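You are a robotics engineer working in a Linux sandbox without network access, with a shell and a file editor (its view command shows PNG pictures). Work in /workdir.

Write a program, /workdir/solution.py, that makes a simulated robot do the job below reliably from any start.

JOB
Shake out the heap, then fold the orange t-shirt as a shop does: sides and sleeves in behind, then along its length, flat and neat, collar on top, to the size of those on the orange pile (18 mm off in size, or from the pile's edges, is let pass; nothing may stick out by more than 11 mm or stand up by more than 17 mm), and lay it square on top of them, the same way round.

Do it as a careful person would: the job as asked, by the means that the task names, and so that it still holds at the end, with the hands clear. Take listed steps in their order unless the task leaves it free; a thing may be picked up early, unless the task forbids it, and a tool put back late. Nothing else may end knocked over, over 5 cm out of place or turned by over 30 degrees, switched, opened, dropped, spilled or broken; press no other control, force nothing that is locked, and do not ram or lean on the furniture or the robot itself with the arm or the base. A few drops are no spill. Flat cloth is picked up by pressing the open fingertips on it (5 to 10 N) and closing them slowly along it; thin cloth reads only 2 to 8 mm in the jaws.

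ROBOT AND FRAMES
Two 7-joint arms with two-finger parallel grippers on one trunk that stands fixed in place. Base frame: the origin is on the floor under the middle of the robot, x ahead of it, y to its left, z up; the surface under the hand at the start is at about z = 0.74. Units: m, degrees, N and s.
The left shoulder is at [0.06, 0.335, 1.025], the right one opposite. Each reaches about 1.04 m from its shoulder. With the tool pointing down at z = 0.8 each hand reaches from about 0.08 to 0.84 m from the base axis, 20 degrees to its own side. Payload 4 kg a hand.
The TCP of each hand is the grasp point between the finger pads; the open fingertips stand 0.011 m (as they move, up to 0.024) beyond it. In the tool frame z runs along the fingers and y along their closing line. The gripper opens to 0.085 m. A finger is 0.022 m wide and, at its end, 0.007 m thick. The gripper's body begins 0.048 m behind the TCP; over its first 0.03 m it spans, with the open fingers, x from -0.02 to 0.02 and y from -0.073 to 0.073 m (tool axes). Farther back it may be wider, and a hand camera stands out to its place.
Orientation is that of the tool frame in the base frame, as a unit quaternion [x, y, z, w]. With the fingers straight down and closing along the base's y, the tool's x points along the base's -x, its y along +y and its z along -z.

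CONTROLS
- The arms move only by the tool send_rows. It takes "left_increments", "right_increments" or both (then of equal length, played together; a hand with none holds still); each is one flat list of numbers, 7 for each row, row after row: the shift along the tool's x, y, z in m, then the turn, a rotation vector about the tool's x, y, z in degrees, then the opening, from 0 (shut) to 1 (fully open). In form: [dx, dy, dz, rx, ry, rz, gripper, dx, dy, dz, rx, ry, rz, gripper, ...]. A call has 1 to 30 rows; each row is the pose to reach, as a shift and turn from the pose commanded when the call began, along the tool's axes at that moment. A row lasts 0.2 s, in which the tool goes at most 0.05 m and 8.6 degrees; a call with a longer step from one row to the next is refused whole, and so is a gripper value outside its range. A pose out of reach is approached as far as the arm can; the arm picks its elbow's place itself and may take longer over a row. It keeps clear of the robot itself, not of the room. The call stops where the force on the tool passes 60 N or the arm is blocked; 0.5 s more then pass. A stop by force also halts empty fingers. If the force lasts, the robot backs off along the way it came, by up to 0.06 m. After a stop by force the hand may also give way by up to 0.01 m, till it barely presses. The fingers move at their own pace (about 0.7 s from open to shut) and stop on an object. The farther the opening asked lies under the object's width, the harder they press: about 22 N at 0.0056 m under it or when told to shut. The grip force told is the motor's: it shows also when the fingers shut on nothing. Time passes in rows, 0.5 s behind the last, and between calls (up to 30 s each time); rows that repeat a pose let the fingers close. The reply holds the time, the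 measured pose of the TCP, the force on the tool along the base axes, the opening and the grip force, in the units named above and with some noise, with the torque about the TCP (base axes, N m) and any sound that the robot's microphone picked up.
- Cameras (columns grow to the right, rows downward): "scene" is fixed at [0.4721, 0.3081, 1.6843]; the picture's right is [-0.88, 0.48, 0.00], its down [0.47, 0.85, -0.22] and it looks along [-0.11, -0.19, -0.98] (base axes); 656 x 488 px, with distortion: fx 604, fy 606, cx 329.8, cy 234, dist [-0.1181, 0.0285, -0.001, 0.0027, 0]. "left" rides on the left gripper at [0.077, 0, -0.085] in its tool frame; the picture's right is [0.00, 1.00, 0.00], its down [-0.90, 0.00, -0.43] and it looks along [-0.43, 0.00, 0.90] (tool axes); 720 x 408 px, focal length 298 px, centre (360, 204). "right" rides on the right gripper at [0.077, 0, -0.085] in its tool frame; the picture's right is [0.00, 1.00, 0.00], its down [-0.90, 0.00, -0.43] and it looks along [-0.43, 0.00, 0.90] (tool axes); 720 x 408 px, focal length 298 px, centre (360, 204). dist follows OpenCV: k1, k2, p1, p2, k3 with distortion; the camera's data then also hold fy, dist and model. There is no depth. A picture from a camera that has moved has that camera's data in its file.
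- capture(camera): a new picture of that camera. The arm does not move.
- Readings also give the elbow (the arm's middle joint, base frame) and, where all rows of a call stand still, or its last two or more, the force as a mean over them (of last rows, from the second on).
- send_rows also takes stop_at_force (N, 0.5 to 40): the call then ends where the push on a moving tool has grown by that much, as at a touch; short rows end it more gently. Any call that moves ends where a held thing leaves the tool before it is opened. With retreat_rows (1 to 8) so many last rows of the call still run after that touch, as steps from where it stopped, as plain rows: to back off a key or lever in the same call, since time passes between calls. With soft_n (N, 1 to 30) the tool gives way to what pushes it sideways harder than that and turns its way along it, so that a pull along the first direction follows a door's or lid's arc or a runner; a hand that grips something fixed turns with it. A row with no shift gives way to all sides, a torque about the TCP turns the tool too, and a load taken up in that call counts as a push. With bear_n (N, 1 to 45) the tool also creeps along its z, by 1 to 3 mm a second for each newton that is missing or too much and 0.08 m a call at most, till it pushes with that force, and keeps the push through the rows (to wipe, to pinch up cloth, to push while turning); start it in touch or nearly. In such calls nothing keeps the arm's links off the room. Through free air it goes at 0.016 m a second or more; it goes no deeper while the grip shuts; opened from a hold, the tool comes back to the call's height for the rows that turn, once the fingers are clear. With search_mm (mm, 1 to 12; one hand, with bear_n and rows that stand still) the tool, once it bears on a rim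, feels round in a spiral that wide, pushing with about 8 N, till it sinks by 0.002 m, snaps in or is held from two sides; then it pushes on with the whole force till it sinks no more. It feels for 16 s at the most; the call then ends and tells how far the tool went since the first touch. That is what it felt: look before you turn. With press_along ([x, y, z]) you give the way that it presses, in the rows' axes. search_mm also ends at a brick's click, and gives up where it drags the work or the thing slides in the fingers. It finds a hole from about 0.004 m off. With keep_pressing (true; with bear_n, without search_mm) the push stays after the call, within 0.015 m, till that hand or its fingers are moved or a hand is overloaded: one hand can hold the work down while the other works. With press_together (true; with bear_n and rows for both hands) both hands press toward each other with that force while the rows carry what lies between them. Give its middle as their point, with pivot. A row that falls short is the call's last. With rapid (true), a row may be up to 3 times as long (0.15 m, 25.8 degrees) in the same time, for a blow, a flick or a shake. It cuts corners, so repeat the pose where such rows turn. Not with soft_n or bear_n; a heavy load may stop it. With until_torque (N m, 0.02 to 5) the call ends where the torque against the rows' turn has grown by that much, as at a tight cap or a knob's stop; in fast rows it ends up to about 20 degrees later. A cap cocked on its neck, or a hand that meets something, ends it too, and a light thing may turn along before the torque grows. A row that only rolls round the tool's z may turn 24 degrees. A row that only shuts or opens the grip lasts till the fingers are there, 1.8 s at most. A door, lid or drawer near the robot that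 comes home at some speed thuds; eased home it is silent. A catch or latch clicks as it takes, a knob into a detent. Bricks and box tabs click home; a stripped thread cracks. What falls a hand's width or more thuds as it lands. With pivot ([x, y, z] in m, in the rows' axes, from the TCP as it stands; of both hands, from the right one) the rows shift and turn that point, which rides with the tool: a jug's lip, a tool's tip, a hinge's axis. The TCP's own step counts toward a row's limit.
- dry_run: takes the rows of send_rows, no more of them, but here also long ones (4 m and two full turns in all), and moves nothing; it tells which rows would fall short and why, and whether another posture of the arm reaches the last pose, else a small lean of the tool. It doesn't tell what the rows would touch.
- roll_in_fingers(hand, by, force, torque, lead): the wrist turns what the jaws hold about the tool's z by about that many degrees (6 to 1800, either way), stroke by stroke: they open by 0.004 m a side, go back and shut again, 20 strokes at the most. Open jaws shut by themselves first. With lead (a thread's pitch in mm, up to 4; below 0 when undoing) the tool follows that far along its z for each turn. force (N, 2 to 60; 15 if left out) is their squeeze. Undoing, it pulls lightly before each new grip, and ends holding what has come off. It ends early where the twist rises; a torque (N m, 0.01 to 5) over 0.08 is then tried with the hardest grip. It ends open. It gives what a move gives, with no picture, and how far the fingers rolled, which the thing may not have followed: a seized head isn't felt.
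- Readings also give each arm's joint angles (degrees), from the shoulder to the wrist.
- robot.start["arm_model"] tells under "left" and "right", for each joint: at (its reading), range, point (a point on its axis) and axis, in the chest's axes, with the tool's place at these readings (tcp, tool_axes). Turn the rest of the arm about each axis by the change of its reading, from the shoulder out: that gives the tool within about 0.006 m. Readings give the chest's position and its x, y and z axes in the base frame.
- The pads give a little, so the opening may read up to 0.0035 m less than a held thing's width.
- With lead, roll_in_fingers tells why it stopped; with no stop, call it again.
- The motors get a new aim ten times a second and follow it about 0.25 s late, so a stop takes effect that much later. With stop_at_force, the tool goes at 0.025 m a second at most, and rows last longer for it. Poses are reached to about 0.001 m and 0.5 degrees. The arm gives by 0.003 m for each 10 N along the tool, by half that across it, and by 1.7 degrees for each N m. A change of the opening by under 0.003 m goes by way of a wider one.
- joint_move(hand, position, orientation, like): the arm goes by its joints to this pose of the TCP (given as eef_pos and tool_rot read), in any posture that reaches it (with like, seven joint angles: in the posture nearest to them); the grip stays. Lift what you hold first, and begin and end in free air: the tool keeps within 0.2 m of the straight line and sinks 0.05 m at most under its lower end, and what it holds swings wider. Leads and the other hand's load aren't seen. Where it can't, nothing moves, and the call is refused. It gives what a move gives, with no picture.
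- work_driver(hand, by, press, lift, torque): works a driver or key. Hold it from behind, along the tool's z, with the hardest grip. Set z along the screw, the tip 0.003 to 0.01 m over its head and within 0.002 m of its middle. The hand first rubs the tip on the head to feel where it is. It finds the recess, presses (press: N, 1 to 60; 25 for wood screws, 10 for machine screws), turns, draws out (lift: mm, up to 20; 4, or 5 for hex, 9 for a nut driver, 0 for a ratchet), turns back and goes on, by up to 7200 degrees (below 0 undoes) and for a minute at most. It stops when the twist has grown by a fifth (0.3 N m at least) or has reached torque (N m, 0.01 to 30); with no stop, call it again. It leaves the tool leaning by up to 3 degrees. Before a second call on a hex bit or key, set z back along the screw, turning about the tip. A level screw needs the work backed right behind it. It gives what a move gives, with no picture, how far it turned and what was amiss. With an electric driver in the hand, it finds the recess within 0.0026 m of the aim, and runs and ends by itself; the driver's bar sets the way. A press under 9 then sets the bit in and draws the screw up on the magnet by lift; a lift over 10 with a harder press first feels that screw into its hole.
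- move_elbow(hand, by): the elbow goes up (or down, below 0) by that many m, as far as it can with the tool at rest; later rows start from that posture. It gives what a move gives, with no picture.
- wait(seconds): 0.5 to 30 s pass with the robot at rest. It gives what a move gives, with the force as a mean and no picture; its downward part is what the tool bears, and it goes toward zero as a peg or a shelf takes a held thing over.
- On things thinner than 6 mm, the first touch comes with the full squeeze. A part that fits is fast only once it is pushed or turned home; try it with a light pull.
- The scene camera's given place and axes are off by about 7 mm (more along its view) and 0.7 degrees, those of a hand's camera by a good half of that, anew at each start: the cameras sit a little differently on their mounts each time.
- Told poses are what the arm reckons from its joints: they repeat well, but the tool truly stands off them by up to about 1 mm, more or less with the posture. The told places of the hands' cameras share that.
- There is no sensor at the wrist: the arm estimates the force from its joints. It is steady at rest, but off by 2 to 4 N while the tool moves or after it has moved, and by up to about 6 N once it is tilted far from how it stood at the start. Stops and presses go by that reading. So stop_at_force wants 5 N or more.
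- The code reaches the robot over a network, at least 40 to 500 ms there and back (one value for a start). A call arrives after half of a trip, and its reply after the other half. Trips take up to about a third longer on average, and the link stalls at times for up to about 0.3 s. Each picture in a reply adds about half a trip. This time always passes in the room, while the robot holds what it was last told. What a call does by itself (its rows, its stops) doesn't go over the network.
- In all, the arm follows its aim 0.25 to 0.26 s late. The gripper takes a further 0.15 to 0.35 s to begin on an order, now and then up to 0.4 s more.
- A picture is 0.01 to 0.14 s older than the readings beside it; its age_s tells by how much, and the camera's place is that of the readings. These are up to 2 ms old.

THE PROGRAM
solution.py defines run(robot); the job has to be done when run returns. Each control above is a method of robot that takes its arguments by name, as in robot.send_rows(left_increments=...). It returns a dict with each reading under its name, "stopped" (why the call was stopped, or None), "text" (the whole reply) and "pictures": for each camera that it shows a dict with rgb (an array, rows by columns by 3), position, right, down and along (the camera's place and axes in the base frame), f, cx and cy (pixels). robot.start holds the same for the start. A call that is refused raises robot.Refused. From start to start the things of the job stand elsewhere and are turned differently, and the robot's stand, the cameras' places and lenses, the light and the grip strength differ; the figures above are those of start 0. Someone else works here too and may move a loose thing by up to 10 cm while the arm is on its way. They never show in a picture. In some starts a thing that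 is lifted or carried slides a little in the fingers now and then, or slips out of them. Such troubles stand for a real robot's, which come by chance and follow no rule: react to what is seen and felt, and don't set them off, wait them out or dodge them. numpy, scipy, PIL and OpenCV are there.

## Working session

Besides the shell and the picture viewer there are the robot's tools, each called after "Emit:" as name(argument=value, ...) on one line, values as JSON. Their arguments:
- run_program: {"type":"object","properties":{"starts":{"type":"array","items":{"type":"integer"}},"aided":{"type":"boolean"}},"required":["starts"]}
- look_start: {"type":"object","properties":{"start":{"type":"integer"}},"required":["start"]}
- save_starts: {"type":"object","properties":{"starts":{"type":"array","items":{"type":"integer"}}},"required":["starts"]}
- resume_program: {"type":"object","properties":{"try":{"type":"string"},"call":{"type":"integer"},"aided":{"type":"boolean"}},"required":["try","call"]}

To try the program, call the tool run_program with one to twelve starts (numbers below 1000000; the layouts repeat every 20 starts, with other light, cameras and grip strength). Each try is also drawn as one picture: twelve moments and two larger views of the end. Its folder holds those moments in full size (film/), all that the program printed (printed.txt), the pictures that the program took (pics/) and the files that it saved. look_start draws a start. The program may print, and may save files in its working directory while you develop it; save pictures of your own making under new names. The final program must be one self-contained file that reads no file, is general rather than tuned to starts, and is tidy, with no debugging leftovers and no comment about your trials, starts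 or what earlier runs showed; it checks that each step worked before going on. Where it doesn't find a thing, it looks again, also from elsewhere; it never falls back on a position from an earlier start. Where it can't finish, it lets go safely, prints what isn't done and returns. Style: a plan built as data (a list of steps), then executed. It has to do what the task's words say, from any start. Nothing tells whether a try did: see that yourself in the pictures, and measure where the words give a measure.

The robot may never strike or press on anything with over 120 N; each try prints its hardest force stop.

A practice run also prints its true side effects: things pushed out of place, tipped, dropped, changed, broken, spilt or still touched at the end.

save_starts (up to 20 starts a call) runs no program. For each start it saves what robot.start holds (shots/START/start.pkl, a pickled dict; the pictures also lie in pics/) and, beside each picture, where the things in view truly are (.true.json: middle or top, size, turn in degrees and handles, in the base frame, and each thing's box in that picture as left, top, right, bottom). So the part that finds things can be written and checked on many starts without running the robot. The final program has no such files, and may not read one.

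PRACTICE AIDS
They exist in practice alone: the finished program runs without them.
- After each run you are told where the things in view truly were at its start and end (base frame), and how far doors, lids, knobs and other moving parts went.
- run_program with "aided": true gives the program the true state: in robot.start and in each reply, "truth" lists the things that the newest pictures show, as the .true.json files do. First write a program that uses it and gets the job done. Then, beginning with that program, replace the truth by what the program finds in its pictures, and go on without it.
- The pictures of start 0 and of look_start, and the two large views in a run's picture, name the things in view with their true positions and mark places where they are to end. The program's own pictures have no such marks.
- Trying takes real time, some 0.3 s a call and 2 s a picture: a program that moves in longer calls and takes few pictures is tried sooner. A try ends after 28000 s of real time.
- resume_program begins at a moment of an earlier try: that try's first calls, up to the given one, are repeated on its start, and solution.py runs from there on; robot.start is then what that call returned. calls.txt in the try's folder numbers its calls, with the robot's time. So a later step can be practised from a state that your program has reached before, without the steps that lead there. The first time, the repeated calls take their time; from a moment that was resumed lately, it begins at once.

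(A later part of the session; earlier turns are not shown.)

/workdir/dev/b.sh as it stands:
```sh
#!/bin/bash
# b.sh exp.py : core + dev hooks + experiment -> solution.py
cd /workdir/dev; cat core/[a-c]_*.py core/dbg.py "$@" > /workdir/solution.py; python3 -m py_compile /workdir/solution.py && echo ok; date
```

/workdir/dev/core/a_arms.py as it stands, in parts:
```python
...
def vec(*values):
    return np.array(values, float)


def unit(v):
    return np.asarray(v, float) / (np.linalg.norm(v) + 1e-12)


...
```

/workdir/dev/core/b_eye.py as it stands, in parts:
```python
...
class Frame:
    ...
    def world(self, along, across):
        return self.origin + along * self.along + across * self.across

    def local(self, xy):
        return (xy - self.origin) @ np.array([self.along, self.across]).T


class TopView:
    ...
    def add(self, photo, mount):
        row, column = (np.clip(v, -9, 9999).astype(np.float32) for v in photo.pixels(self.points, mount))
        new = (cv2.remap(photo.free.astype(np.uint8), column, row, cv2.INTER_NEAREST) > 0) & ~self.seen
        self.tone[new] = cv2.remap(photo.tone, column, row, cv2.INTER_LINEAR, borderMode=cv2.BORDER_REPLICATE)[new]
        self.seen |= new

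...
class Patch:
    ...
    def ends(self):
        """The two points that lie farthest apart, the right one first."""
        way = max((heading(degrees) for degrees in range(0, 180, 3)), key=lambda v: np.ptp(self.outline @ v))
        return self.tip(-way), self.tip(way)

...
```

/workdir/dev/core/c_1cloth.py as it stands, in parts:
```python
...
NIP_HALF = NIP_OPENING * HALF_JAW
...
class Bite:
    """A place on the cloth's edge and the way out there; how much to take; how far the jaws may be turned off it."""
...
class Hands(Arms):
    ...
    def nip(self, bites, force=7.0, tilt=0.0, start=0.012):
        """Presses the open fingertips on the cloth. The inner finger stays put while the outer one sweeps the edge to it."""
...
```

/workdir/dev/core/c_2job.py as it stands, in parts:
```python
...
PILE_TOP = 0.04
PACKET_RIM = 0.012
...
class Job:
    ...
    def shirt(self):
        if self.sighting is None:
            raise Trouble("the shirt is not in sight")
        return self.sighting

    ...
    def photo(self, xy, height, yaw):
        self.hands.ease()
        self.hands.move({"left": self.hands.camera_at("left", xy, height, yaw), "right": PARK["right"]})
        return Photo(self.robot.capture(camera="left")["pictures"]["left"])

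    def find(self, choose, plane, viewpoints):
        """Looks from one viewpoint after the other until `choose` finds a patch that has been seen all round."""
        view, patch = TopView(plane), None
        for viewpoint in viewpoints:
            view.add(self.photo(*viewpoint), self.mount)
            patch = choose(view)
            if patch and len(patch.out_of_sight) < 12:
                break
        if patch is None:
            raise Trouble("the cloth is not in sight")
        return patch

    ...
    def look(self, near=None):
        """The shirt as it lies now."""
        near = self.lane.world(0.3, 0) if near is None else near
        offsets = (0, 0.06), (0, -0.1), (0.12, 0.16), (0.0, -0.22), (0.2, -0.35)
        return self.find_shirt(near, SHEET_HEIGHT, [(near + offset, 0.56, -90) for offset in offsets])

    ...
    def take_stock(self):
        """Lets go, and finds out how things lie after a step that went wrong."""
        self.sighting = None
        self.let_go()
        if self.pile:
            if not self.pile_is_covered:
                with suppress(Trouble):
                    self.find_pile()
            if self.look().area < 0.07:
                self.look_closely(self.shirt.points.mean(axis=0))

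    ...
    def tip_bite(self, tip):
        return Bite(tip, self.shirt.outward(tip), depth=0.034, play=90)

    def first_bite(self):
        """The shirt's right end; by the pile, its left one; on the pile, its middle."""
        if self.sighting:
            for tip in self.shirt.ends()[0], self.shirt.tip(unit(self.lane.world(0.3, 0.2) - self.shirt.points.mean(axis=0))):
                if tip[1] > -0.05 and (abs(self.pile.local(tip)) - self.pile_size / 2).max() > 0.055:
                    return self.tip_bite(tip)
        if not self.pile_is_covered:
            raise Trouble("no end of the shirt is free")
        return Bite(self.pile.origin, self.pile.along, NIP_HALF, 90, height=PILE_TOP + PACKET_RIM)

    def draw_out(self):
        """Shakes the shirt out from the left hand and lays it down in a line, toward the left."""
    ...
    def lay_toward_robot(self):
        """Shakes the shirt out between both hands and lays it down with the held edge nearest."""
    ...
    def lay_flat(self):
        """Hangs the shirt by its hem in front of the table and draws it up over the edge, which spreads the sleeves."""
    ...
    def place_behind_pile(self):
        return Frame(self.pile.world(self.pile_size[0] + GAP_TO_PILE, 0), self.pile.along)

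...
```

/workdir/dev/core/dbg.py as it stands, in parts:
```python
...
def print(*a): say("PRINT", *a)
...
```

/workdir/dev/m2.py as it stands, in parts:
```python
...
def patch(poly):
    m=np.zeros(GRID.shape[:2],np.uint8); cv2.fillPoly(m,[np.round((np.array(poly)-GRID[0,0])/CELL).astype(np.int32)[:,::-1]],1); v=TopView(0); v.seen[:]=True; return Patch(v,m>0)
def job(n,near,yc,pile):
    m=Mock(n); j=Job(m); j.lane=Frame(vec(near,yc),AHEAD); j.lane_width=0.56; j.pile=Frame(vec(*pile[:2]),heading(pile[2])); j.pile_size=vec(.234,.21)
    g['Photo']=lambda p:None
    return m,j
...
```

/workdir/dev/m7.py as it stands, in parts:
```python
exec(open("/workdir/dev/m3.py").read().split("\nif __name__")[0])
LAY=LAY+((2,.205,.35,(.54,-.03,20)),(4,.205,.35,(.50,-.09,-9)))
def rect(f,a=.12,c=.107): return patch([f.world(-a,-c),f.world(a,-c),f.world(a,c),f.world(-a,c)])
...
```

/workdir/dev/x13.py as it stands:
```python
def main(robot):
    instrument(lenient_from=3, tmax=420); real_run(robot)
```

```bash
cd /workdir/dev; cat > m8.py <<'E'
exec(open("/workdir/dev/m3.py").read().split("\nif __name__")[0])
for L in LAY:
    print('--',L); m,j=job(*L); W=j.lane.world
    j.photo((.51,.5),.56,-90)
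    def look(*a):
        j.photo(W(.3,.06),.56,-90); j.sighting=patch([W(.44,.17),W(.45,-.17),W(.1,-.17),W(.1,.17)]); return j.sighting
    j.look=look; look()
    for tip,out in ((W(.25,-.12),vec(0,-1)),(W(.08,-.25),vec(0,-1)),(W(.45,-.17),unit(vec(1,-1)))):
        j.hands.nip({'left':Bite(tip,out,.034,90)}); j.draw_out(); look()
    for l,r in ((W(.15,.2),W(.48,-.2)),(W(.08,.25),W(.42,-.08)),(W(.42,.08),W(.08,-.25)),(W(.08,.2),W(.56,-.14))):
        try: j.hands.nip({'left':Bite(l,unit(l-r),.034,90),'right':Bite(r,unit(r-l),.034,90)})
        except Trouble as e: print(e); continue
        j.lay_toward_robot(); look()
    j.lay_flat(); print('t',m.t)
    print('recover'); j.pile_is_covered=True; j.sighting=None; j.hands.nip({'left':j.first_bite()}); j.draw_out(); look()
    P=j.place_behind_pile(); j.sighting=patch([P.world(a,c) for a,c in((-.12,-.1),(.12,-.1),(.12,.1),(-.12,.1))])
    try: b=j.first_bite(); print(b.edge); j.hands.nip({'left':b}); j.draw_out()
    except Trouble as e: print(e)
    for xy in (.2,-.35),(0,-.22),(.12,.16): j.photo(W(.3+xy[0],xy[1]),.56,-90)
E
python3 m8.py; python3 m7.py 0
```

```text
call 62 lay_flat {'left j2': (-24.73,)}
call 63 lay_flat {'arms': (0.024, 'upper', 'wrist')}
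call 65 photo/lay_flat {'right wall': (-0.391,)}
call 62 lay_flat {'left j2': (-16.418,)}
call 65 photo/lay_flat {'right wall': (-0.414,)}
call 66 come_down/nip {'arms': (0.031, 'cam', 'cam')}
call 68 draw_out {'arms': (-0.012, 'cam', 'cam')}
call 27 come_down/nip/fold {'arms': (0.049, 'wrist', 'cam')}
call 28 nip/fold/fold_length {'arms': (0.044, 'wrist', 'cam')}
call 44 slip_off/lay_on_pile {'arms': (0.045, 'wrist', 'cam')}
call 45 photo/is_on_pile {'left j5': (-161.416,)}Traceback (most recent call last):
  File "/workdir/dev/m8.py", line 19, in <module>
    for xy in (.2,-.35),(0,-.22),(.12,.16): j.photo(W(.3+xy[0],xy[1]),.56,-90)
                                            ~~~~~~~^^^^^^^^^^^^^^^^^^^^^^^^^^^
  File "sol", line 637, in photo
  File "sol", line 230, in camera_at
  File "sol", line 111, in least_lean
Trouble: the left hand cannot reach [ 0.89 -0.14  1.26]
```

```bash
cd /workdir/dev; python3 - <<'E'
p='core/c_2job.py'; s=open(p).read()
s=s.replace("return Bite(self.pile.origin, self.pile.along, NIP_HALF, 90, height=PILE_TOP + PACKET_RIM)","return Bite(self.pile.origin, self.pile.along, NIP_HALF, 30, yaw=-90, height=PILE_TOP + PACKET_RIM)")
s=s.replace("(0.0, -0.22), (0.2, -0.35)","(0.0, -0.22), (0.13, -0.3)")
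s=s.replace('''            view.add(self.photo(*viewpoint), self.mount)
            patch = choose(view)''','''            with suppress(Trouble):
                view.add(self.photo(*viewpoint), self.mount)
            patch = choose(view)''')
open(p,'w').write(s)
E
sed -i 's/for xy in (.2,-.35)/for xy in (.13,-.3)/' m8.py; sed -i 's/^g=load(); globals().update({k:v for k,v in g.items() if not k.startswith(.__.)})/g=load(); globals().update({k:v for k,v in g.items() if not k.startswith("__") and k!="print"})/' m2.py; sh b.sh x13.py; python3 m8.py
```

```text
ok
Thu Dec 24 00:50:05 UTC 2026
-- (1, 0.205, 0.35, (0.37, -0.07, 3))
call 62 lay_flat {'left j2': (-24.73,)}
call 63 lay_flat {'arms': (0.024, 'upper', 'wrist')}
call 65 photo/lay_flat {'right wall': (-0.391,)}
t 201.80000000000004
recover
no end of the shirt is free
-- (14, 0.305, 0.31, (0.543, -0.087, 6))
call 62 lay_flat {'left j2': (-16.418,)}
call 65 photo/lay_flat {'right wall': (-0.414,)}
t 204.00000000000006
recover
call 66 come_down/nip {'arms': (0.044, 'wrist', 'cam')}
no end of the shirt is free
-- (5, 0.205, 0.37, (0.414, -0.054, 27))
call 1 photo {'left j2': (-0.161,), 'left j6': (114.27,)}
call 63 lay_flat {'arms': (0.017, 'upper', 'wrist')}
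call 65 photo/lay_flat {'right wall': (-0.394,)}
t 203.70000000000005
recover
call 66 come_down/nip {'left j7': (-169.0,)}
[0.814 0.038]
-- (3, 0.205, 0.35, (0.393, -0.039, -9))
call 62 lay_flat {'left j2': (-24.729,)}
call 63 lay_flat {'arms': (0.024, 'upper', 'wrist')}
call 65 photo/lay_flat {'right wall': (-0.39,)}
t 201.80000000000004
recover
no end of the shirt is free
```

```bash
cd /workdir/dev; python3 - <<'E'
p='core/c_2job.py'; s=open(p).read()
old=s[s.index('''        """The shirt's right end; by the pile'''):s.index("        if not self.pile_is_covered:\n            raise")]
s=s.replace(old,'''        """The shirt's right end; close by the pile, its left one; on the pile, its middle."""
        if self.sighting:
            outline = self.shirt.outline
            for tip in self.shirt.ends()[0], *outline[np.argsort(-outline[:, 1])]:
                if tip[1] > -0.08 and (abs(self.pile.local(tip)) - self.pile_size / 2).max() > 0.055:
                    return self.tip_bite(tip)
''')
open(p,'w').write(s)
E
sh b.sh x13.py; python3 m8.py | grep -v "lay_flat"
```

```text
ok
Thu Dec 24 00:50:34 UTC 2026
-- (1, 0.205, 0.35, (0.37, -0.07, 3))
t 201.80000000000004
recover
[0.746 0.05 ]
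-- (14, 0.305, 0.31, (0.543, -0.087, 6))
t 204.00000000000006
recover
call 66 come_down/nip {'arms': (0.044, 'wrist', 'cam')}
[0.928 0.054]
-- (5, 0.205, 0.37, (0.414, -0.054, 27))
call 1 photo {'left j2': (-0.161,), 'left j6': (114.27,)}
t 203.70000000000005
recover
call 66 come_down/nip {'left j7': (-169.0,)}
[0.814 0.038]
-- (3, 0.205, 0.35, (0.393, -0.039, -9))
t 201.80000000000004
recover
[0.584 0.032]
```

Emit:
run_program(starts=[0,1,2,3,4,5,6,7,8,9,13,14], aided=true)

```text
start 0: the program crashed; ended at 0 s after 0 calls; force stops 0; side effects: none; picture: runs/049_start0/film.png
truly, at the start (base frame, m): orange t-shirt middle [0.486, 0.308, 0.776], its own corners (two of the hem, then the upper outer ends) [[0.559, 0.304, 0.743], [0.474, 0.287, 0.76], [0.47, 0.409, 0.741], [0.54, 0.231, 0.741]], the middle of its top edge [0.393, 0.356, 0.742], 17% lying open; folded orange t-shirt middle [0.448, -0.059, 0.771], turned -80.0 degrees; folded orange t-shirt middle [0.459, -0.047, 0.75], turned -82.0 degrees
truly, at the end (base frame, m): orange t-shirt middle [0.486, 0.308, 0.776], its own corners (two of the hem, then the upper outer ends) [[0.559, 0.304, 0.743], [0.474, 0.287, 0.76], [0.47, 0.409, 0.741], [0.54, 0.231, 0.741]], the middle of its top edge [0.393, 0.356, 0.742], 17% lying open; folded orange t-shirt middle [0.448, -0.059, 0.771], turned -80.0 degrees; folded orange t-shirt middle [0.459, -0.047, 0.75], turned -82.0 degrees
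Traceback (most recent call last):
  File "solution.py", line 1104, in run
    try: main(Spy(robot))
         ~~~~^^^^^^^^^^^^
  File "solution.py", line 1170, in main
    instrument(lenient_from=3, tmax=420); real_run(robot)
                                          ~~~~~~~~^^^^^^^
  File "solution.py", line 1067, in run
    if succeeds(job, step.do) and succeeds(job, step.check):
       ~~~~~~~~^^^^^^^^^^^^^^
  File "solution.py", line 1047, in succeeds
    result = action(job)
  File "solution.py", line 1153, in do
    say("STEP", f.__name__, "call", j.robot.calls, "t", round(j.hands.reply["t"]))
    ~~~^^^^^^^^^^^^^^^^^^^^^^^^^^^^^^^^^^^^^^^^^^^^^^^^^^^^^^^^^^^^^^^^^^^^^^^^^^^
  File "solution.py", line 1083, in say
    with open("log.txt", "a") as f: print(*a, file=f)
                                    ~~~~~^^^^^^^^^^^^
TypeError: print() got an unexpected keyword argument 'file'

During handling of the above exception, another exception occurred:

Traceback (most recent call last):
  File "solution.py", line 1106, in run
    say(traceback.format_exc()); _print("EXC", repr(e)[:100])
    ~~~^^^^^^^^^^^^^^^^^^^^^^^^
  File "solution.py", line 1083, in say
    with open("log.txt", "a") as f: print(*a, file=f)
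                                    ~~~~~^^^^^^^^^^^^
TypeError: print() got an unexpected keyword argument 'file'

start 1: the program crashed; ended at 0 s after 0 calls; force stops 0; side effects: none; picture: runs/049_start1/film.png
truly, at the start (base frame, m): orange t-shirt middle [0.444, 0.322, 0.776], its own corners (two of the hem, then the upper outer ends) [[0.371, 0.326, 0.743], [0.456, 0.343, 0.76], [0.46, 0.221, 0.741], [0.39, 0.399, 0.741]], the middle of its top edge [0.537, 0.274, 0.742], 17% lying open; folded orange t-shirt middle [0.396, -0.075, 0.771], turned -79.0 degrees; folded orange t-shirt middle [0.407, -0.063, 0.75], turned -81.0 degrees
truly, at the end (base frame, m): orange t-shirt middle [0.444, 0.322, 0.776], its own corners (two of the hem, then the upper outer ends) [[0.371, 0.326, 0.743], [0.456, 0.343, 0.76], [0.46, 0.221, 0.741], [0.39, 0.399, 0.741]], the middle of its top edge [0.537, 0.274, 0.742], 17% lying open; folded orange t-shirt middle [0.396, -0.075, 0.771], turned -79.0 degrees; folded orange t-shirt middle [0.407, -0.063, 0.75], turned -81.0 degrees
Traceback (most recent call last):
  File "solution.py", line 1104, in run
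    try: main(Spy(robot))
         ~~~~^^^^^^^^^^^^
  File "solution.py", line 1170, in main
    instrument(lenient_from=3, tmax=420); real_run(robot)
                                          ~~~~~~~~^^^^^^^
  File "solution.py", line 1067, in run
    if succeeds(job, step.do) and succeeds(job, step.check):
       ~~~~~~~~^^^^^^^^^^^^^^
  File "solution.py", line 1047, in succeeds
    result = action(job)
  File "solution.py", line 1153, in do
    say("STEP", f.__name__, "call", j.robot.calls, "t", round(j.hands.reply["t"]))
    ~~~^^^^^^^^^^^^^^^^^^^^^^^^^^^^^^^^^^^^^^^^^^^^^^^^^^^^^^^^^^^^^^^^^^^^^^^^^^^
  File "solution.py", line 1083, in say
    with open("log.txt", "a") as f: print(*a, file=f)
                                    ~~~~~^^^^^^^^^^^^
TypeError: print() got an unexpected keyword argument 'file'

During handling of the above exception, another exception occurred:

Traceback (most recent call last):
  File "solution.py", line 1106, in run
    say(traceback.format_exc()); _print("EXC", repr(e)[:100])
    ~~~^^^^^^^^^^^^^^^^^^^^^^^^
  File "solution.py", line 1083, in say
    with open("log.txt", "a") as f: print(*a, file=f)
                                    ~~~~~^^^^^^^^^^^^
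TypeError: print() got an unexpected keyword argument 'file'

start 2: the program crashed; ended at 0 s after 0 calls; force stops 0; side effects: none; picture: runs/049_start2/film.png
truly, at the start (base frame, m): orange t-shirt middle [0.444, 0.322, 0.776], its own corners (two of the hem, then the upper outer ends) [[0.371, 0.326, 0.743], [0.456, 0.344, 0.76], [0.459, 0.221, 0.741], [0.39, 0.399, 0.741]], the middle of its top edge [0.537, 0.274, 0.742], 17% lying open; folded orange t-shirt middle [0.383, -0.07, 0.771], turned -80.0 degrees; folded orange t-shirt middle [0.395, -0.058, 0.75], turned -83.0 degrees; grey school sock middle [0.312, 0.814, 0.748], its own corners (two of the hem, then the upper outer ends) [[0.347, 0.956, 0.749], [0.246, 0.82, 0.749], [0.322, 0.662, 0.75], [0.371, 0.69, 0.751]], the middle of its top edge [0.316, 0.842, 0.745], 100% lying open; grey school sock middle [0.396, 0.814, 0.748], its own corners (two of the hem, then the upper outer ends) [[0.43, 0.956, 0.749], [0.33, 0.82, 0.749], [0.406, 0.662, 0.75], [0.455, 0.69, 0.751]], the middle of its top edge [0.4, 0.842, 0.745], 100% lying open; sock tray middle [0.35, 0.813, 0.746], turned -90.0 degrees; pink wiping cloth middle [0.575, 0.759, 0.766], its own corners [[0.61, 0.67, 0.754], [0.599, 0.741, 0.745], [0.541, 0.881, 0.786], [0.613, 0.7, 0.777]], 24% lying open
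truly, at the end (base frame, m): orange t-shirt middle [0.444, 0.322, 0.776], its own corners (two of the hem, then the upper outer ends) [[0.371, 0.326, 0.743], [0.456, 0.344, 0.76], [0.459, 0.221, 0.741], [0.39, 0.399, 0.741]], the middle of its top edge [0.537, 0.274, 0.742], 17% lying open; folded orange t-shirt middle [0.383, -0.07, 0.771], turned -80.0 degrees; folded orange t-shirt middle [0.395, -0.058, 0.75], turned -83.0 degrees; grey school sock middle [0.312, 0.814, 0.748], its own corners (two of the hem, then the upper outer ends) [[0.347, 0.956, 0.749], [0.246, 0.82, 0.749], [0.322, 0.662, 0.75], [0.371, 0.69, 0.751]], the middle of its top edge [0.316, 0.842, 0.745], 100% lying open; grey school sock middle [0.396, 0.814, 0.748], its own corners (two of the hem, then the upper outer ends) [[0.43, 0.956, 0.749], [0.33, 0.82, 0.749], [0.406, 0.662, 0.75], [0.455, 0.69, 0.751]], the middle of its top edge [0.4, 0.842, 0.745], 100% lying open; sock tray middle [0.35, 0.813, 0.746], turned -90.0 degrees; pink wiping cloth middle [0.575, 0.759, 0.766], its own corners [[0.61, 0.67, 0.754], [0.599, 0.741, 0.745], [0.541, 0.881, 0.786], [0.613, 0.7, 0.777]], 24% lying open
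Traceback (most recent call last):
  File "solution.py", line 1104, in run
    try: main(Spy(robot))
         ~~~~^^^^^^^^^^^^
  File "solution.py", line 1170, in main
    instrument(lenient_from=3, tmax=420); real_run(robot)
                                          ~~~~~~~~^^^^^^^
  File "solution.py", line 1067, in run
    if succeeds(job, step.do) and succeeds(job, step.check):
       ~~~~~~~~^^^^^^^^^^^^^^
  File "solution.py", line 1047, in succeeds
    result = action(job)
  File "solution.py", line 1153, in do
    say("STEP", f.__name__, "call", j.robot.calls, "t", round(j.hands.reply["t"]))
    ~~~^^^^^^^^^^^^^^^^^^^^^^^^^^^^^^^^^^^^^^^^^^^^^^^^^^^^^^^^^^^^^^^^^^^^^^^^^^^
  File "solution.py", line 1083, in say
    with open("log.txt", "a") as f: print(*a, file=f)
                                    ~~~~~^^^^^^^^^^^^
TypeError: print() got an unexpected keyword argument 'file'

During handling of the above exception, another exception occurred:

Traceback (most recent call last):
  File "solution.py", line 1106, in run
    say(traceback.format_exc()); _print("EXC", repr(e)[:100])
    ~~~^^^^^^^^^^^^^^^^^^^^^^^^
  File "solution.py", line 1083, in say
    with open("log.txt", "a") as f: print(*a, file=f)
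                                    ~~~~~^^^^^^^^^^^^
TypeError: print() got an unexpected keyword argument 'file'

start 3: the program crashed; ended at 0 s after 0 calls; force stops 0; side effects: none; picture: runs/049_start3/film.png
truly, at the start (base frame, m): orange t-shirt middle [0.444, 0.322, 0.776], its own corners (two of the hem, then the upper outer ends) [[0.371, 0.326, 0.743], [0.456, 0.343, 0.76], [0.46, 0.221, 0.741], [0.39, 0.399, 0.741]], the middle of its top edge [0.537, 0.274, 0.742], 17% lying open; folded orange t-shirt middle [0.393, -0.039, 0.771], turned -99.0 degrees; folded orange t-shirt middle [0.402, -0.044, 0.75], turned -102.0 degrees; pink wiping cloth middle [0.576, 0.758, 0.766], its own corners [[0.61, 0.67, 0.754], [0.599, 0.741, 0.745], [0.541, 0.881, 0.786], [0.614, 0.699, 0.777]], 24% lying open; grey school sock middle [0.396, 0.814, 0.748], its own corners (two of the hem, then the upper outer ends) [[0.431, 0.955, 0.749], [0.33, 0.82, 0.749], [0.406, 0.662, 0.75], [0.455, 0.69, 0.751]], the middle of its top edge [0.401, 0.842, 0.745], 100% lying open; washing tray middle [0.595, 0.813, 0.757], turned -90.0 degrees; sock tray middle [0.35, 0.813, 0.746], turned -90.0 degrees; grey school sock middle [0.312, 0.814, 0.748], its own corners (two of the hem, then the upper outer ends) [[0.347, 0.955, 0.749], [0.246, 0.82, 0.749], [0.322, 0.662, 0.75], [0.371, 0.69, 0.751]], the middle of its top edge [0.317, 0.842, 0.745], 100% lying open; blue wiping cloth middle [0.595, 0.9, 0.762], its own corners [[0.639, 0.883, 0.745], [0.583, 0.809, 0.746], [0.58, 0.938, 0.775], [0.653, 0.986, 0.757]], 24% lying open
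truly, at the end (base frame, m): orange t-shirt middle [0.444, 0.322, 0.776], its own corners (two of the hem, then the upper outer ends) [[0.371, 0.326, 0.743], [0.456, 0.343, 0.76], [0.46, 0.221, 0.741], [0.39, 0.399, 0.741]], the middle of its top edge [0.537, 0.274, 0.742], 17% lying open; folded orange t-shirt middle [0.393, -0.039, 0.771], turned -99.0 degrees; folded orange t-shirt middle [0.402, -0.044, 0.75], turned -102.0 degrees; pink wiping cloth middle [0.576, 0.758, 0.766], its own corners [[0.61, 0.67, 0.754], [0.599, 0.741, 0.745], [0.541, 0.881, 0.786], [0.614, 0.699, 0.777]], 24% lying open; grey school sock middle [0.396, 0.814, 0.748], its own corners (two of the hem, then the upper outer ends) [[0.431, 0.955, 0.749], [0.33, 0.82, 0.749], [0.406, 0.662, 0.75], [0.455, 0.69, 0.751]], the middle of its top edge [0.401, 0.842, 0.745], 100% lying open; washing tray middle [0.595, 0.813, 0.757], turned -90.0 degrees; sock tray middle [0.35, 0.813, 0.746], turned -90.0 degrees; grey school sock middle [0.312, 0.814, 0.748], its own corners (two of the hem, then the upper outer ends) [[0.347, 0.955, 0.749], [0.246, 0.82, 0.749], [0.322, 0.662, 0.75], [0.371, 0.69, 0.751]], the middle of its top edge [0.317, 0.842, 0.745], 100% lying open; blue wiping cloth middle [0.595, 0.9, 0.762], its own corners [[0.639, 0.883, 0.745], [0.583, 0.809, 0.746], [0.58, 0.938, 0.775], [0.653, 0.986, 0.757]], 24% lying open
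Traceback (most recent call last):
  File "solution.py", line 1104, in run
    try: main(Spy(robot))
         ~~~~^^^^^^^^^^^^
  File "solution.py", line 1170, in main
    instrument(lenient_from=3, tmax=420); real_run(robot)
                                          ~~~~~~~~^^^^^^^
  File "solution.py", line 1067, in run
    if succeeds(job, step.do) and succeeds(job, step.check):
       ~~~~~~~~^^^^^^^^^^^^^^
  File "solution.py", line 1047, in succeeds
    result = action(job)
  File "solution.py", line 1153, in do
    say("STEP", f.__name__, "call", j.robot.calls, "t", round(j.hands.reply["t"]))
    ~~~^^^^^^^^^^^^^^^^^^^^^^^^^^^^^^^^^^^^^^^^^^^^^^^^^^^^^^^^^^^^^^^^^^^^^^^^^^^
  File "solution.py", line 1083, in say
    with open("log.txt", "a") as f: print(*a, file=f)
                                    ~~~~~^^^^^^^^^^^^
TypeError: print() got an unexpected keyword argument 'file'

During handling of the above exception, another exception occurred:

Traceback (most recent call last):
  File "solution.py", line 1106, in run
    say(traceback.format_exc()); _print("EXC", repr(e)[:100])
    ~~~^^^^^^^^^^^^^^^^^^^^^^^^
  File "solution.py", line 1083, in say
    with open("log.txt", "a") as f: print(*a, file=f)
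                                    ~~~~~^^^^^^^^^^^^
TypeError: print() got an unexpected keyword argument 'file'

start 4: the program crashed; ended at 0 s after 0 calls; force stops 0; side effects: none; picture: runs/049_start4/film.png
truly, at the start (base frame, m): orange t-shirt middle [0.444, 0.322, 0.776], its own corners (two of the hem, then the upper outer ends) [[0.371, 0.326, 0.743], [0.456, 0.344, 0.76], [0.459, 0.221, 0.741], [0.39, 0.399, 0.741]], the middle of its top edge [0.537, 0.274, 0.742], 17% lying open; folded orange t-shirt middle [0.399, -0.079, 0.771], turned -98.0 degrees; folded orange t-shirt middle [0.408, -0.083, 0.75], turned -100.0 degrees; grey school sock middle [0.312, 0.814, 0.748], its own corners (two of the hem, then the upper outer ends) [[0.347, 0.956, 0.749], [0.246, 0.82, 0.749], [0.322, 0.662, 0.75], [0.371, 0.69, 0.751]], the middle of its top edge [0.316, 0.842, 0.745], 100% lying open; grey school sock middle [0.396, 0.814, 0.748], its own corners (two of the hem, then the upper outer ends) [[0.43, 0.956, 0.749], [0.33, 0.82, 0.749], [0.406, 0.662, 0.75], [0.455, 0.69, 0.751]], the middle of its top edge [0.4, 0.842, 0.745], 100% lying open; sock tray middle [0.35, 0.813, 0.746], turned -90.0 degrees; pink wiping cloth middle [0.575, 0.759, 0.766], its own corners [[0.61, 0.67, 0.754], [0.599, 0.741, 0.745], [0.541, 0.881, 0.786], [0.613, 0.7, 0.777]], 24% lying open
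truly, at the end (base frame, m): orange t-shirt middle [0.444, 0.322, 0.776], its own corners (two of the hem, then the upper outer ends) [[0.371, 0.326, 0.743], [0.456, 0.344, 0.76], [0.459, 0.221, 0.741], [0.39, 0.399, 0.741]], the middle of its top edge [0.537, 0.274, 0.742], 17% lying open; folded orange t-shirt middle [0.399, -0.079, 0.771], turned -98.0 degrees; folded orange t-shirt middle [0.408, -0.083, 0.75], turned -100.0 degrees; grey school sock middle [0.312, 0.814, 0.748], its own corners (two of the hem, then the upper outer ends) [[0.347, 0.956, 0.749], [0.246, 0.82, 0.749], [0.322, 0.662, 0.75], [0.371, 0.69, 0.751]], the middle of its top edge [0.316, 0.842, 0.745], 100% lying open; grey school sock middle [0.396, 0.814, 0.748], its own corners (two of the hem, then the upper outer ends) [[0.43, 0.956, 0.749], [0.33, 0.82, 0.749], [0.406, 0.662, 0.75], [0.455, 0.69, 0.751]], the middle of its top edge [0.4, 0.842, 0.745], 100% lying open; sock tray middle [0.35, 0.813, 0.746], turned -90.0 degrees; pink wiping cloth middle [0.575, 0.759, 0.766], its own corners [[0.61, 0.67, 0.754], [0.599, 0.741, 0.745], [0.541, 0.881, 0.786], [0.613, 0.7, 0.777]], 24% lying open
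Traceback (most recent call last):
  File "solution.py", line 1104, in run
    try: main(Spy(robot))
         ~~~~^^^^^^^^^^^^
  File "solution.py", line 1170, in main
    instrument(lenient_from=3, tmax=420); real_run(robot)
                                          ~~~~~~~~^^^^^^^
  File "solution.py", line 1067, in run
    if succeeds(job, step.do) and succeeds(job, step.check):
       ~~~~~~~~^^^^^^^^^^^^^^
  File "solution.py", line 1047, in succeeds
    result = action(job)
  File "solution.py", line 1153, in do
    say("STEP", f.__name__, "call", j.robot.calls, "t", round(j.hands.reply["t"]))
    ~~~^^^^^^^^^^^^^^^^^^^^^^^^^^^^^^^^^^^^^^^^^^^^^^^^^^^^^^^^^^^^^^^^^^^^^^^^^^^
  File "solution.py", line 1083, in say
    with open("log.txt", "a") as f: print(*a, file=f)
                                    ~~~~~^^^^^^^^^^^^
TypeError: print() got an unexpected keyword argument 'file'

During handling of the above exception, another exception occurred:

Traceback (most recent call last):
  File "solution.py", line 1106, in run
    say(traceback.format_exc()); _print("EXC", repr(e)[:100])
    ~~~^^^^^^^^^^^^^^^^^^^^^^^^
  File "solution.py", line 1083, in say
    with open("log.txt", "a") as f: print(*a, file=f)
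                                    ~~~~~^^^^^^^^^^^^
TypeError: print() got an unexpected keyword argument 'file'

start 5: the program crashed; ended at 0 s after 0 calls; force stops 0; side effects: none; picture: runs/049_start5/film.png
truly, at the start (base frame, m): orange t-shirt middle [0.444, 0.322, 0.776], its own corners (two of the hem, then the upper outer ends) [[0.371, 0.326, 0.743], [0.456, 0.344, 0.76], [0.459, 0.221, 0.741], [0.39, 0.399, 0.741]], the middle of its top edge [0.537, 0.274, 0.742], 17% lying open; folded orange t-shirt middle [0.434, -0.054, 0.771], turned -90.0 degrees; folded orange t-shirt middle [0.443, -0.051, 0.75], turned -92.0 degrees
truly, at the end (base frame, m): orange t-shirt middle [0.444, 0.322, 0.776], its own corners (two of the hem, then the upper outer ends) [[0.371, 0.326, 0.743], [0.456, 0.344, 0.76], [0.459, 0.221, 0.741], [0.39, 0.399, 0.741]], the middle of its top edge [0.537, 0.274, 0.742], 17% lying open; folded orange t-shirt middle [0.434, -0.054, 0.771], turned -90.0 degrees; folded orange t-shirt middle [0.443, -0.051, 0.75], turned -92.0 degrees
Traceback (most recent call last):
  File "solution.py", line 1104, in run
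    try: main(Spy(robot))
         ~~~~^^^^^^^^^^^^
  File "solution.py", line 1170, in main
    instrument(lenient_from=3, tmax=420); real_run(robot)
                                          ~~~~~~~~^^^^^^^
  File "solution.py", line 1067, in run
    if succeeds(job, step.do) and succeeds(job, step.check):
       ~~~~~~~~^^^^^^^^^^^^^^
  File "solution.py", line 1047, in succeeds
    result = action(job)
  File "solution.py", line 1153, in do
    say("STEP", f.__name__, "call", j.robot.calls, "t", round(j.hands.reply["t"]))
    ~~~^^^^^^^^^^^^^^^^^^^^^^^^^^^^^^^^^^^^^^^^^^^^^^^^^^^^^^^^^^^^^^^^^^^^^^^^^^^
  File "solution.py", line 1083, in say
    with open("log.txt", "a") as f: print(*a, file=f)
                                    ~~~~~^^^^^^^^^^^^
TypeError: print() got an unexpected keyword argument 'file'

During handling of the above exception, another exception occurred:

Traceback (most recent call last):
  File "solution.py", line 1106, in run
    say(traceback.format_exc()); _print("EXC", repr(e)[:100])
    ~~~^^^^^^^^^^^^^^^^^^^^^^^^
  File "solution.py", line 1083, in say
    with open("log.txt", "a") as f: print(*a, file=f)
                                    ~~~~~^^^^^^^^^^^^
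TypeError: print() got an unexpected keyword argument 'file'

start 6: the program crashed; ended at 0 s after 0 calls; force stops 0; side effects: none; picture: runs/049_start6/film.png
truly, at the start (base frame, m): orange t-shirt middle [0.444, 0.322, 0.776], its own corners (two of the hem, then the upper outer ends) [[0.371, 0.326, 0.743], [0.456, 0.344, 0.76], [0.459, 0.221, 0.741], [0.39, 0.399, 0.741]], the middle of its top edge [0.537, 0.274, 0.742], 17% lying open; folded orange t-shirt middle [0.366, -0.069, 0.771], turned -87.0 degrees; folded orange t-shirt middle [0.376, -0.063, 0.75], turned -90.0 degrees; pink wiping cloth middle [0.575, 0.759, 0.766], its own corners [[0.61, 0.67, 0.754], [0.599, 0.741, 0.745], [0.541, 0.881, 0.786], [0.613, 0.7, 0.777]], 24% lying open; grey school sock middle [0.396, 0.814, 0.748], its own corners (two of the hem, then the upper outer ends) [[0.43, 0.956, 0.749], [0.33, 0.82, 0.749], [0.406, 0.662, 0.75], [0.455, 0.69, 0.751]], the middle of its top edge [0.4, 0.842, 0.745], 100% lying open; washing tray middle [0.595, 0.813, 0.757], turned -90.0 degrees; sock tray middle [0.35, 0.813, 0.746], turned -90.0 degrees; grey school sock middle [0.312, 0.814, 0.748], its own corners (two of the hem, then the upper outer ends) [[0.347, 0.956, 0.749], [0.246, 0.82, 0.749], [0.322, 0.662, 0.75], [0.371, 0.69, 0.751]], the middle of its top edge [0.316, 0.842, 0.745], 100% lying open; blue wiping cloth middle [0.595, 0.9, 0.762], its own corners [[0.638, 0.883, 0.745], [0.582, 0.81, 0.746], [0.58, 0.938, 0.775], [0.653, 0.987, 0.757]], 24% lying open
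truly, at the end (base frame, m): orange t-shirt middle [0.444, 0.322, 0.776], its own corners (two of the hem, then the upper outer ends) [[0.371, 0.326, 0.743], [0.456, 0.344, 0.76], [0.459, 0.221, 0.741], [0.39, 0.399, 0.741]], the middle of its top edge [0.537, 0.274, 0.742], 17% lying open; folded orange t-shirt middle [0.366, -0.069, 0.771], turned -87.0 degrees; folded orange t-shirt middle [0.376, -0.063, 0.75], turned -90.0 degrees; pink wiping cloth middle [0.575, 0.759, 0.766], its own corners [[0.61, 0.67, 0.754], [0.599, 0.741, 0.745], [0.541, 0.881, 0.786], [0.613, 0.7, 0.777]], 24% lying open; grey school sock middle [0.396, 0.814, 0.748], its own corners (two of the hem, then the upper outer ends) [[0.43, 0.956, 0.749], [0.33, 0.82, 0.749], [0.406, 0.662, 0.75], [0.455, 0.69, 0.751]], the middle of its top edge [0.4, 0.842, 0.745], 100% lying open; washing tray middle [0.595, 0.813, 0.757], turned -90.0 degrees; sock tray middle [0.35, 0.813, 0.746], turned -90.0 degrees; grey school sock middle [0.312, 0.814, 0.748], its own corners (two of the hem, then the upper outer ends) [[0.347, 0.956, 0.749], [0.246, 0.82, 0.749], [0.322, 0.662, 0.75], [0.371, 0.69, 0.751]], the middle of its top edge [0.316, 0.842, 0.745], 100% lying open; blue wiping cloth middle [0.595, 0.9, 0.762], its own corners [[0.638, 0.883, 0.745], [0.582, 0.81, 0.746], [0.58, 0.938, 0.775], [0.653, 0.987, 0.757]], 24% lying open
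Traceback (most recent call last):
  File "solution.py", line 1104, in run
    try: main(Spy(robot))
         ~~~~^^^^^^^^^^^^
  File "solution.py", line 1170, in main
    instrument(lenient_from=3, tmax=420); real_run(robot)
                                          ~~~~~~~~^^^^^^^
  File "solution.py", line 1067, in run
    if succeeds(job, step.do) and succeeds(job, step.check):
       ~~~~~~~~^^^^^^^^^^^^^^
  File "solution.py", line 1047, in succeeds
    result = action(job)
  File "solution.py", line 1153, in do
    say("STEP", f.__name__, "call", j.robot.calls, "t", round(j.hands.reply["t"]))
    ~~~^^^^^^^^^^^^^^^^^^^^^^^^^^^^^^^^^^^^^^^^^^^^^^^^^^^^^^^^^^^^^^^^^^^^^^^^^^^
  File "solution.py", line 1083, in say
    with open("log.txt", "a") as f: print(*a, file=f)
                                    ~~~~~^^^^^^^^^^^^
TypeError: print() got an unexpected keyword argument 'file'

During handling of the above exception, another exception occurred:

Traceback (most recent call last):
  File "solution.py", line 1106, in run
    say(traceback.format_exc()); _print("EXC", repr(e)[:100])
    ~~~^^^^^^^^^^^^^^^^^^^^^^^^
  File "solution.py", line 1083, in say
    with open("log.txt", "a") as f: print(*a, file=f)
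                                    ~~~~~^^^^^^^^^^^^
TypeError: print() got an unexpected keyword argument 'file'

start 7: the program crashed; ended at 0 s after 0 calls; force stops 0; side effects: none; picture: runs/049_start7/film.png
truly, at the start (base frame, m): orange t-shirt middle [0.444, 0.322, 0.776], its own corners (two of the hem, then the upper outer ends) [[0.371, 0.326, 0.743], [0.456, 0.344, 0.76], [0.459, 0.221, 0.741], [0.39, 0.399, 0.741]], the middle of its top edge [0.537, 0.274, 0.742], 17% lying open; folded orange t-shirt middle [0.433, -0.058, 0.771], turned -85.0 degrees; folded orange t-shirt middle [0.445, -0.05, 0.75], turned -88.0 degrees; pink wiping cloth middle [0.575, 0.759, 0.766], its own corners [[0.61, 0.67, 0.754], [0.599, 0.741, 0.745], [0.541, 0.881, 0.786], [0.613, 0.7, 0.777]], 24% lying open; grey school sock middle [0.396, 0.814, 0.748], its own corners (two of the hem, then the upper outer ends) [[0.43, 0.956, 0.749], [0.33, 0.82, 0.749], [0.406, 0.662, 0.75], [0.455, 0.69, 0.751]], the middle of its top edge [0.4, 0.842, 0.745], 100% lying open; sock tray middle [0.35, 0.813, 0.746], turned -90.0 degrees; washing tray middle [0.595, 0.813, 0.757], turned -90.0 degrees; grey school sock middle [0.312, 0.814, 0.748], its own corners (two of the hem, then the upper outer ends) [[0.347, 0.956, 0.749], [0.246, 0.82, 0.749], [0.322, 0.662, 0.75], [0.371, 0.69, 0.751]], the middle of its top edge [0.316, 0.842, 0.745], 100% lying open
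truly, at the end (base frame, m): orange t-shirt middle [0.444, 0.322, 0.776], its own corners (two of the hem, then the upper outer ends) [[0.371, 0.326, 0.743], [0.456, 0.344, 0.76], [0.459, 0.221, 0.741], [0.39, 0.399, 0.741]], the middle of its top edge [0.537, 0.274, 0.742], 17% lying open; folded orange t-shirt middle [0.433, -0.058, 0.771], turned -85.0 degrees; folded orange t-shirt middle [0.445, -0.05, 0.75], turned -88.0 degrees; pink wiping cloth middle [0.575, 0.759, 0.766], its own corners [[0.61, 0.67, 0.754], [0.599, 0.741, 0.745], [0.541, 0.881, 0.786], [0.613, 0.7, 0.777]], 24% lying open; grey school sock middle [0.396, 0.814, 0.748], its own corners (two of the hem, then the upper outer ends) [[0.43, 0.956, 0.749], [0.33, 0.82, 0.749], [0.406, 0.662, 0.75], [0.455, 0.69, 0.751]], the middle of its top edge [0.4, 0.842, 0.745], 100% lying open; sock tray middle [0.35, 0.813, 0.746], turned -90.0 degrees; washing tray middle [0.595, 0.813, 0.757], turned -90.0 degrees; grey school sock middle [0.312, 0.814, 0.748], its own corners (two of the hem, then the upper outer ends) [[0.347, 0.956, 0.749], [0.246, 0.82, 0.749], [0.322, 0.662, 0.75], [0.371, 0.69, 0.751]], the middle of its top edge [0.316, 0.842, 0.745], 100% lying open
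Traceback (most recent call last):
  File "solution.py", line 1104, in run
    try: main(Spy(robot))
         ~~~~^^^^^^^^^^^^
  File "solution.py", line 1170, in main
    instrument(lenient_from=3, tmax=420); real_run(robot)
                                          ~~~~~~~~^^^^^^^
  File "solution.py", line 1067, in run
    if succeeds(job, step.do) and succeeds(job, step.check):
       ~~~~~~~~^^^^^^^^^^^^^^
  File "solution.py", line 1047, in succeeds
    result = action(job)
  File "solution.py", line 1153, in do
    say("STEP", f.__name__, "call", j.robot.calls, "t", round(j.hands.reply["t"]))
    ~~~^^^^^^^^^^^^^^^^^^^^^^^^^^^^^^^^^^^^^^^^^^^^^^^^^^^^^^^^^^^^^^^^^^^^^^^^^^^
  File "solution.py", line 1083, in say
    with open("log.txt", "a") as f: print(*a, file=f)
                                    ~~~~~^^^^^^^^^^^^
TypeError: print() got an unexpected keyword argument 'file'

During handling of the above exception, another exception occurred:

Traceback (most recent call last):
  File "solution.py", line 1106, in run
    say(traceback.format_exc()); _print("EXC", repr(e)[:100])
    ~~~^^^^^^^^^^^^^^^^^^^^^^^^
  File "solution.py", line 1083, in say
    with open("log.txt", "a") as f: print(*a, file=f)
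                                    ~~~~~^^^^^^^^^^^^
TypeError: print() got an unexpected keyword argument 'file'

start 8: the program crashed; ended at 0 s after 0 calls; force stops 0; side effects: none; picture: runs/049_start8/film.png
truly, at the start (base frame, m): orange t-shirt middle [0.444, 0.322, 0.776], its own corners (two of the hem, then the upper outer ends) [[0.371, 0.326, 0.743], [0.456, 0.344, 0.76], [0.459, 0.221, 0.741], [0.39, 0.399, 0.741]], the middle of its top edge [0.537, 0.274, 0.742], 17% lying open; folded orange t-shirt middle [0.435, -0.053, 0.771], turned -96.0 degrees; folded orange t-shirt middle [0.444, -0.056, 0.75], turned -99.0 degrees; pink wiping cloth middle [0.575, 0.759, 0.766], its own corners [[0.61, 0.67, 0.754], [0.599, 0.741, 0.745], [0.541, 0.881, 0.786], [0.613, 0.7, 0.777]], 24% lying open; grey school sock middle [0.396, 0.814, 0.748], its own corners (two of the hem, then the upper outer ends) [[0.43, 0.956, 0.749], [0.33, 0.82, 0.749], [0.406, 0.662, 0.75], [0.455, 0.69, 0.751]], the middle of its top edge [0.4, 0.842, 0.745], 100% lying open; sock tray middle [0.35, 0.813, 0.746], turned -90.0 degrees; grey school sock middle [0.312, 0.814, 0.748], its own corners (two of the hem, then the upper outer ends) [[0.347, 0.956, 0.749], [0.246, 0.82, 0.749], [0.322, 0.662, 0.75], [0.371, 0.69, 0.751]], the middle of its top edge [0.316, 0.842, 0.745], 100% lying open; washing tray middle [0.595, 0.813, 0.757], turned -90.0 degrees
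truly, at the end (base frame, m): orange t-shirt middle [0.444, 0.322, 0.776], its own corners (two of the hem, then the upper outer ends) [[0.371, 0.326, 0.743], [0.456, 0.344, 0.76], [0.459, 0.221, 0.741], [0.39, 0.399, 0.741]], the middle of its top edge [0.537, 0.274, 0.742], 17% lying open; folded orange t-shirt middle [0.435, -0.053, 0.771], turned -96.0 degrees; folded orange t-shirt middle [0.444, -0.056, 0.75], turned -99.0 degrees; pink wiping cloth middle [0.575, 0.759, 0.766], its own corners [[0.61, 0.67, 0.754], [0.599, 0.741, 0.745], [0.541, 0.881, 0.786], [0.613, 0.7, 0.777]], 24% lying open; grey school sock middle [0.396, 0.814, 0.748], its own corners (two of the hem, then the upper outer ends) [[0.43, 0.956, 0.749], [0.33, 0.82, 0.749], [0.406, 0.662, 0.75], [0.455, 0.69, 0.751]], the middle of its top edge [0.4, 0.842, 0.745], 100% lying open; sock tray middle [0.35, 0.813, 0.746], turned -90.0 degrees; grey school sock middle [0.312, 0.814, 0.748], its own corners (two of the hem, then the upper outer ends) [[0.347, 0.956, 0.749], [0.246, 0.82, 0.749], [0.322, 0.662, 0.75], [0.371, 0.69, 0.751]], the middle of its top edge [0.316, 0.842, 0.745], 100% lying open; washing tray middle [0.595, 0.813, 0.757], turned -90.0 degrees
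Traceback (most recent call last):
  File "solution.py", line 1104, in run
    try: main(Spy(robot))
         ~~~~^^^^^^^^^^^^
  File "solution.py", line 1170, in main
    instrument(lenient_from=3, tmax=420); real_run(robot)
                                          ~~~~~~~~^^^^^^^
  File "solution.py", line 1067, in run
    if succeeds(job, step.do) and succeeds(job, step.check):
       ~~~~~~~~^^^^^^^^^^^^^^
  File "solution.py", line 1047, in succeeds
    result = action(job)
  File "solution.py", line 1153, in do
    say("STEP", f.__name__, "call", j.robot.calls, "t", round(j.hands.reply["t"]))
    ~~~^^^^^^^^^^^^^^^^^^^^^^^^^^^^^^^^^^^^^^^^^^^^^^^^^^^^^^^^^^^^^^^^^^^^^^^^^^^
  File "solution.py", line 1083, in say
    with open("log.txt", "a") as f: print(*a, file=f)
                                    ~~~~~^^^^^^^^^^^^
TypeError: print() got an unexpected keyword argument 'file'

During handling of the above exception, another exception occurred:

Traceback (most recent call last):
  File "solution.py", line 1106, in run
    say(traceback.format_exc()); _print("EXC", repr(e)[:100])
    ~~~^^^^^^^^^^^^^^^^^^^^^^^^
  File "solution.py", line 1083, in say
    with open("log.txt", "a") as f: print(*a, file=f)
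                                    ~~~~~^^^^^^^^^^^^
TypeError: print() got an unexpected keyword argument 'file'

start 9: the program crashed; ended at 0 s after 0 calls; force stops 0; side effects: none; picture: runs/049_start9/film.png
truly, at the start (base frame, m): orange t-shirt middle [0.436, 0.308, 0.776], its own corners (two of the hem, then the upper outer ends) [[0.509, 0.304, 0.743], [0.424, 0.287, 0.76], [0.42, 0.409, 0.741], [0.49, 0.231, 0.741]], the middle of its top edge [0.343, 0.356, 0.742], 17% lying open; folded orange t-shirt middle [0.399, -0.084, 0.771], turned -84.0 degrees; folded orange t-shirt middle [0.411, -0.076, 0.75], turned -87.0 degrees; pink wiping cloth middle [0.575, 0.759, 0.766], its own corners [[0.61, 0.67, 0.754], [0.599, 0.741, 0.745], [0.541, 0.881, 0.786], [0.613, 0.7, 0.777]], 24% lying open; grey school sock middle [0.396, 0.814, 0.748], its own corners (two of the hem, then the upper outer ends) [[0.43, 0.956, 0.749], [0.33, 0.82, 0.749], [0.406, 0.662, 0.75], [0.455, 0.69, 0.751]], the middle of its top edge [0.4, 0.842, 0.745], 100% lying open; washing tray middle [0.595, 0.813, 0.757], turned -90.0 degrees; sock tray middle [0.35, 0.813, 0.746], turned -90.0 degrees; grey school sock middle [0.312, 0.814, 0.748], its own corners (two of the hem, then the upper outer ends) [[0.347, 0.956, 0.749], [0.246, 0.82, 0.749], [0.322, 0.662, 0.75], [0.371, 0.69, 0.751]], the middle of its top edge [0.316, 0.842, 0.745], 100% lying open; blue wiping cloth middle [0.595, 0.9, 0.762], its own corners [[0.638, 0.883, 0.745], [0.582, 0.81, 0.746], [0.58, 0.938, 0.775], [0.653, 0.987, 0.757]], 24% lying open
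truly, at the end (base frame, m): orange t-shirt middle [0.436, 0.308, 0.776], its own corners (two of the hem, then the upper outer ends) [[0.509, 0.304, 0.743], [0.424, 0.287, 0.76], [0.42, 0.409, 0.741], [0.49, 0.231, 0.741]], the middle of its top edge [0.343, 0.356, 0.742], 17% lying open; folded orange t-shirt middle [0.399, -0.084, 0.771], turned -84.0 degrees; folded orange t-shirt middle [0.411, -0.076, 0.75], turned -87.0 degrees; pink wiping cloth middle [0.575, 0.759, 0.766], its own corners [[0.61, 0.67, 0.754], [0.599, 0.741, 0.745], [0.541, 0.881, 0.786], [0.613, 0.7, 0.777]], 24% lying open; grey school sock middle [0.396, 0.814, 0.748], its own corners (two of the hem, then the upper outer ends) [[0.43, 0.956, 0.749], [0.33, 0.82, 0.749], [0.406, 0.662, 0.75], [0.455, 0.69, 0.751]], the middle of its top edge [0.4, 0.842, 0.745], 100% lying open; washing tray middle [0.595, 0.813, 0.757], turned -90.0 degrees; sock tray middle [0.35, 0.813, 0.746], turned -90.0 degrees; grey school sock middle [0.312, 0.814, 0.748], its own corners (two of the hem, then the upper outer ends) [[0.347, 0.956, 0.749], [0.246, 0.82, 0.749], [0.322, 0.662, 0.75], [0.371, 0.69, 0.751]], the middle of its top edge [0.316, 0.842, 0.745], 100% lying open; blue wiping cloth middle [0.595, 0.9, 0.762], its own corners [[0.638, 0.883, 0.745], [0.582, 0.81, 0.746], [0.58, 0.938, 0.775], [0.653, 0.987, 0.757]], 24% lying open
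Traceback (most recent call last):
  File "solution.py", line 1104, in run
    try: main(Spy(robot))
         ~~~~^^^^^^^^^^^^
  File "solution.py", line 1170, in main
    instrument(lenient_from=3, tmax=420); real_run(robot)
                                          ~~~~~~~~^^^^^^^
  File "solution.py", line 1067, in run
    if succeeds(job, step.do) and succeeds(job, step.check):
       ~~~~~~~~^^^^^^^^^^^^^^
  File "solution.py", line 1047, in succeeds
    result = action(job)
  File "solution.py", line 1153, in do
    say("STEP", f.__name__, "call", j.robot.calls, "t", round(j.hands.reply["t"]))
    ~~~^^^^^^^^^^^^^^^^^^^^^^^^^^^^^^^^^^^^^^^^^^^^^^^^^^^^^^^^^^^^^^^^^^^^^^^^^^^
  File "solution.py", line 1083, in say
    with open("log.txt", "a") as f: print(*a, file=f)
                                    ~~~~~^^^^^^^^^^^^
TypeError: print() got an unexpected keyword argument 'file'

During handling of the above exception, another exception occurred:

Traceback (most recent call last):
  File "solution.py", line 1106, in run
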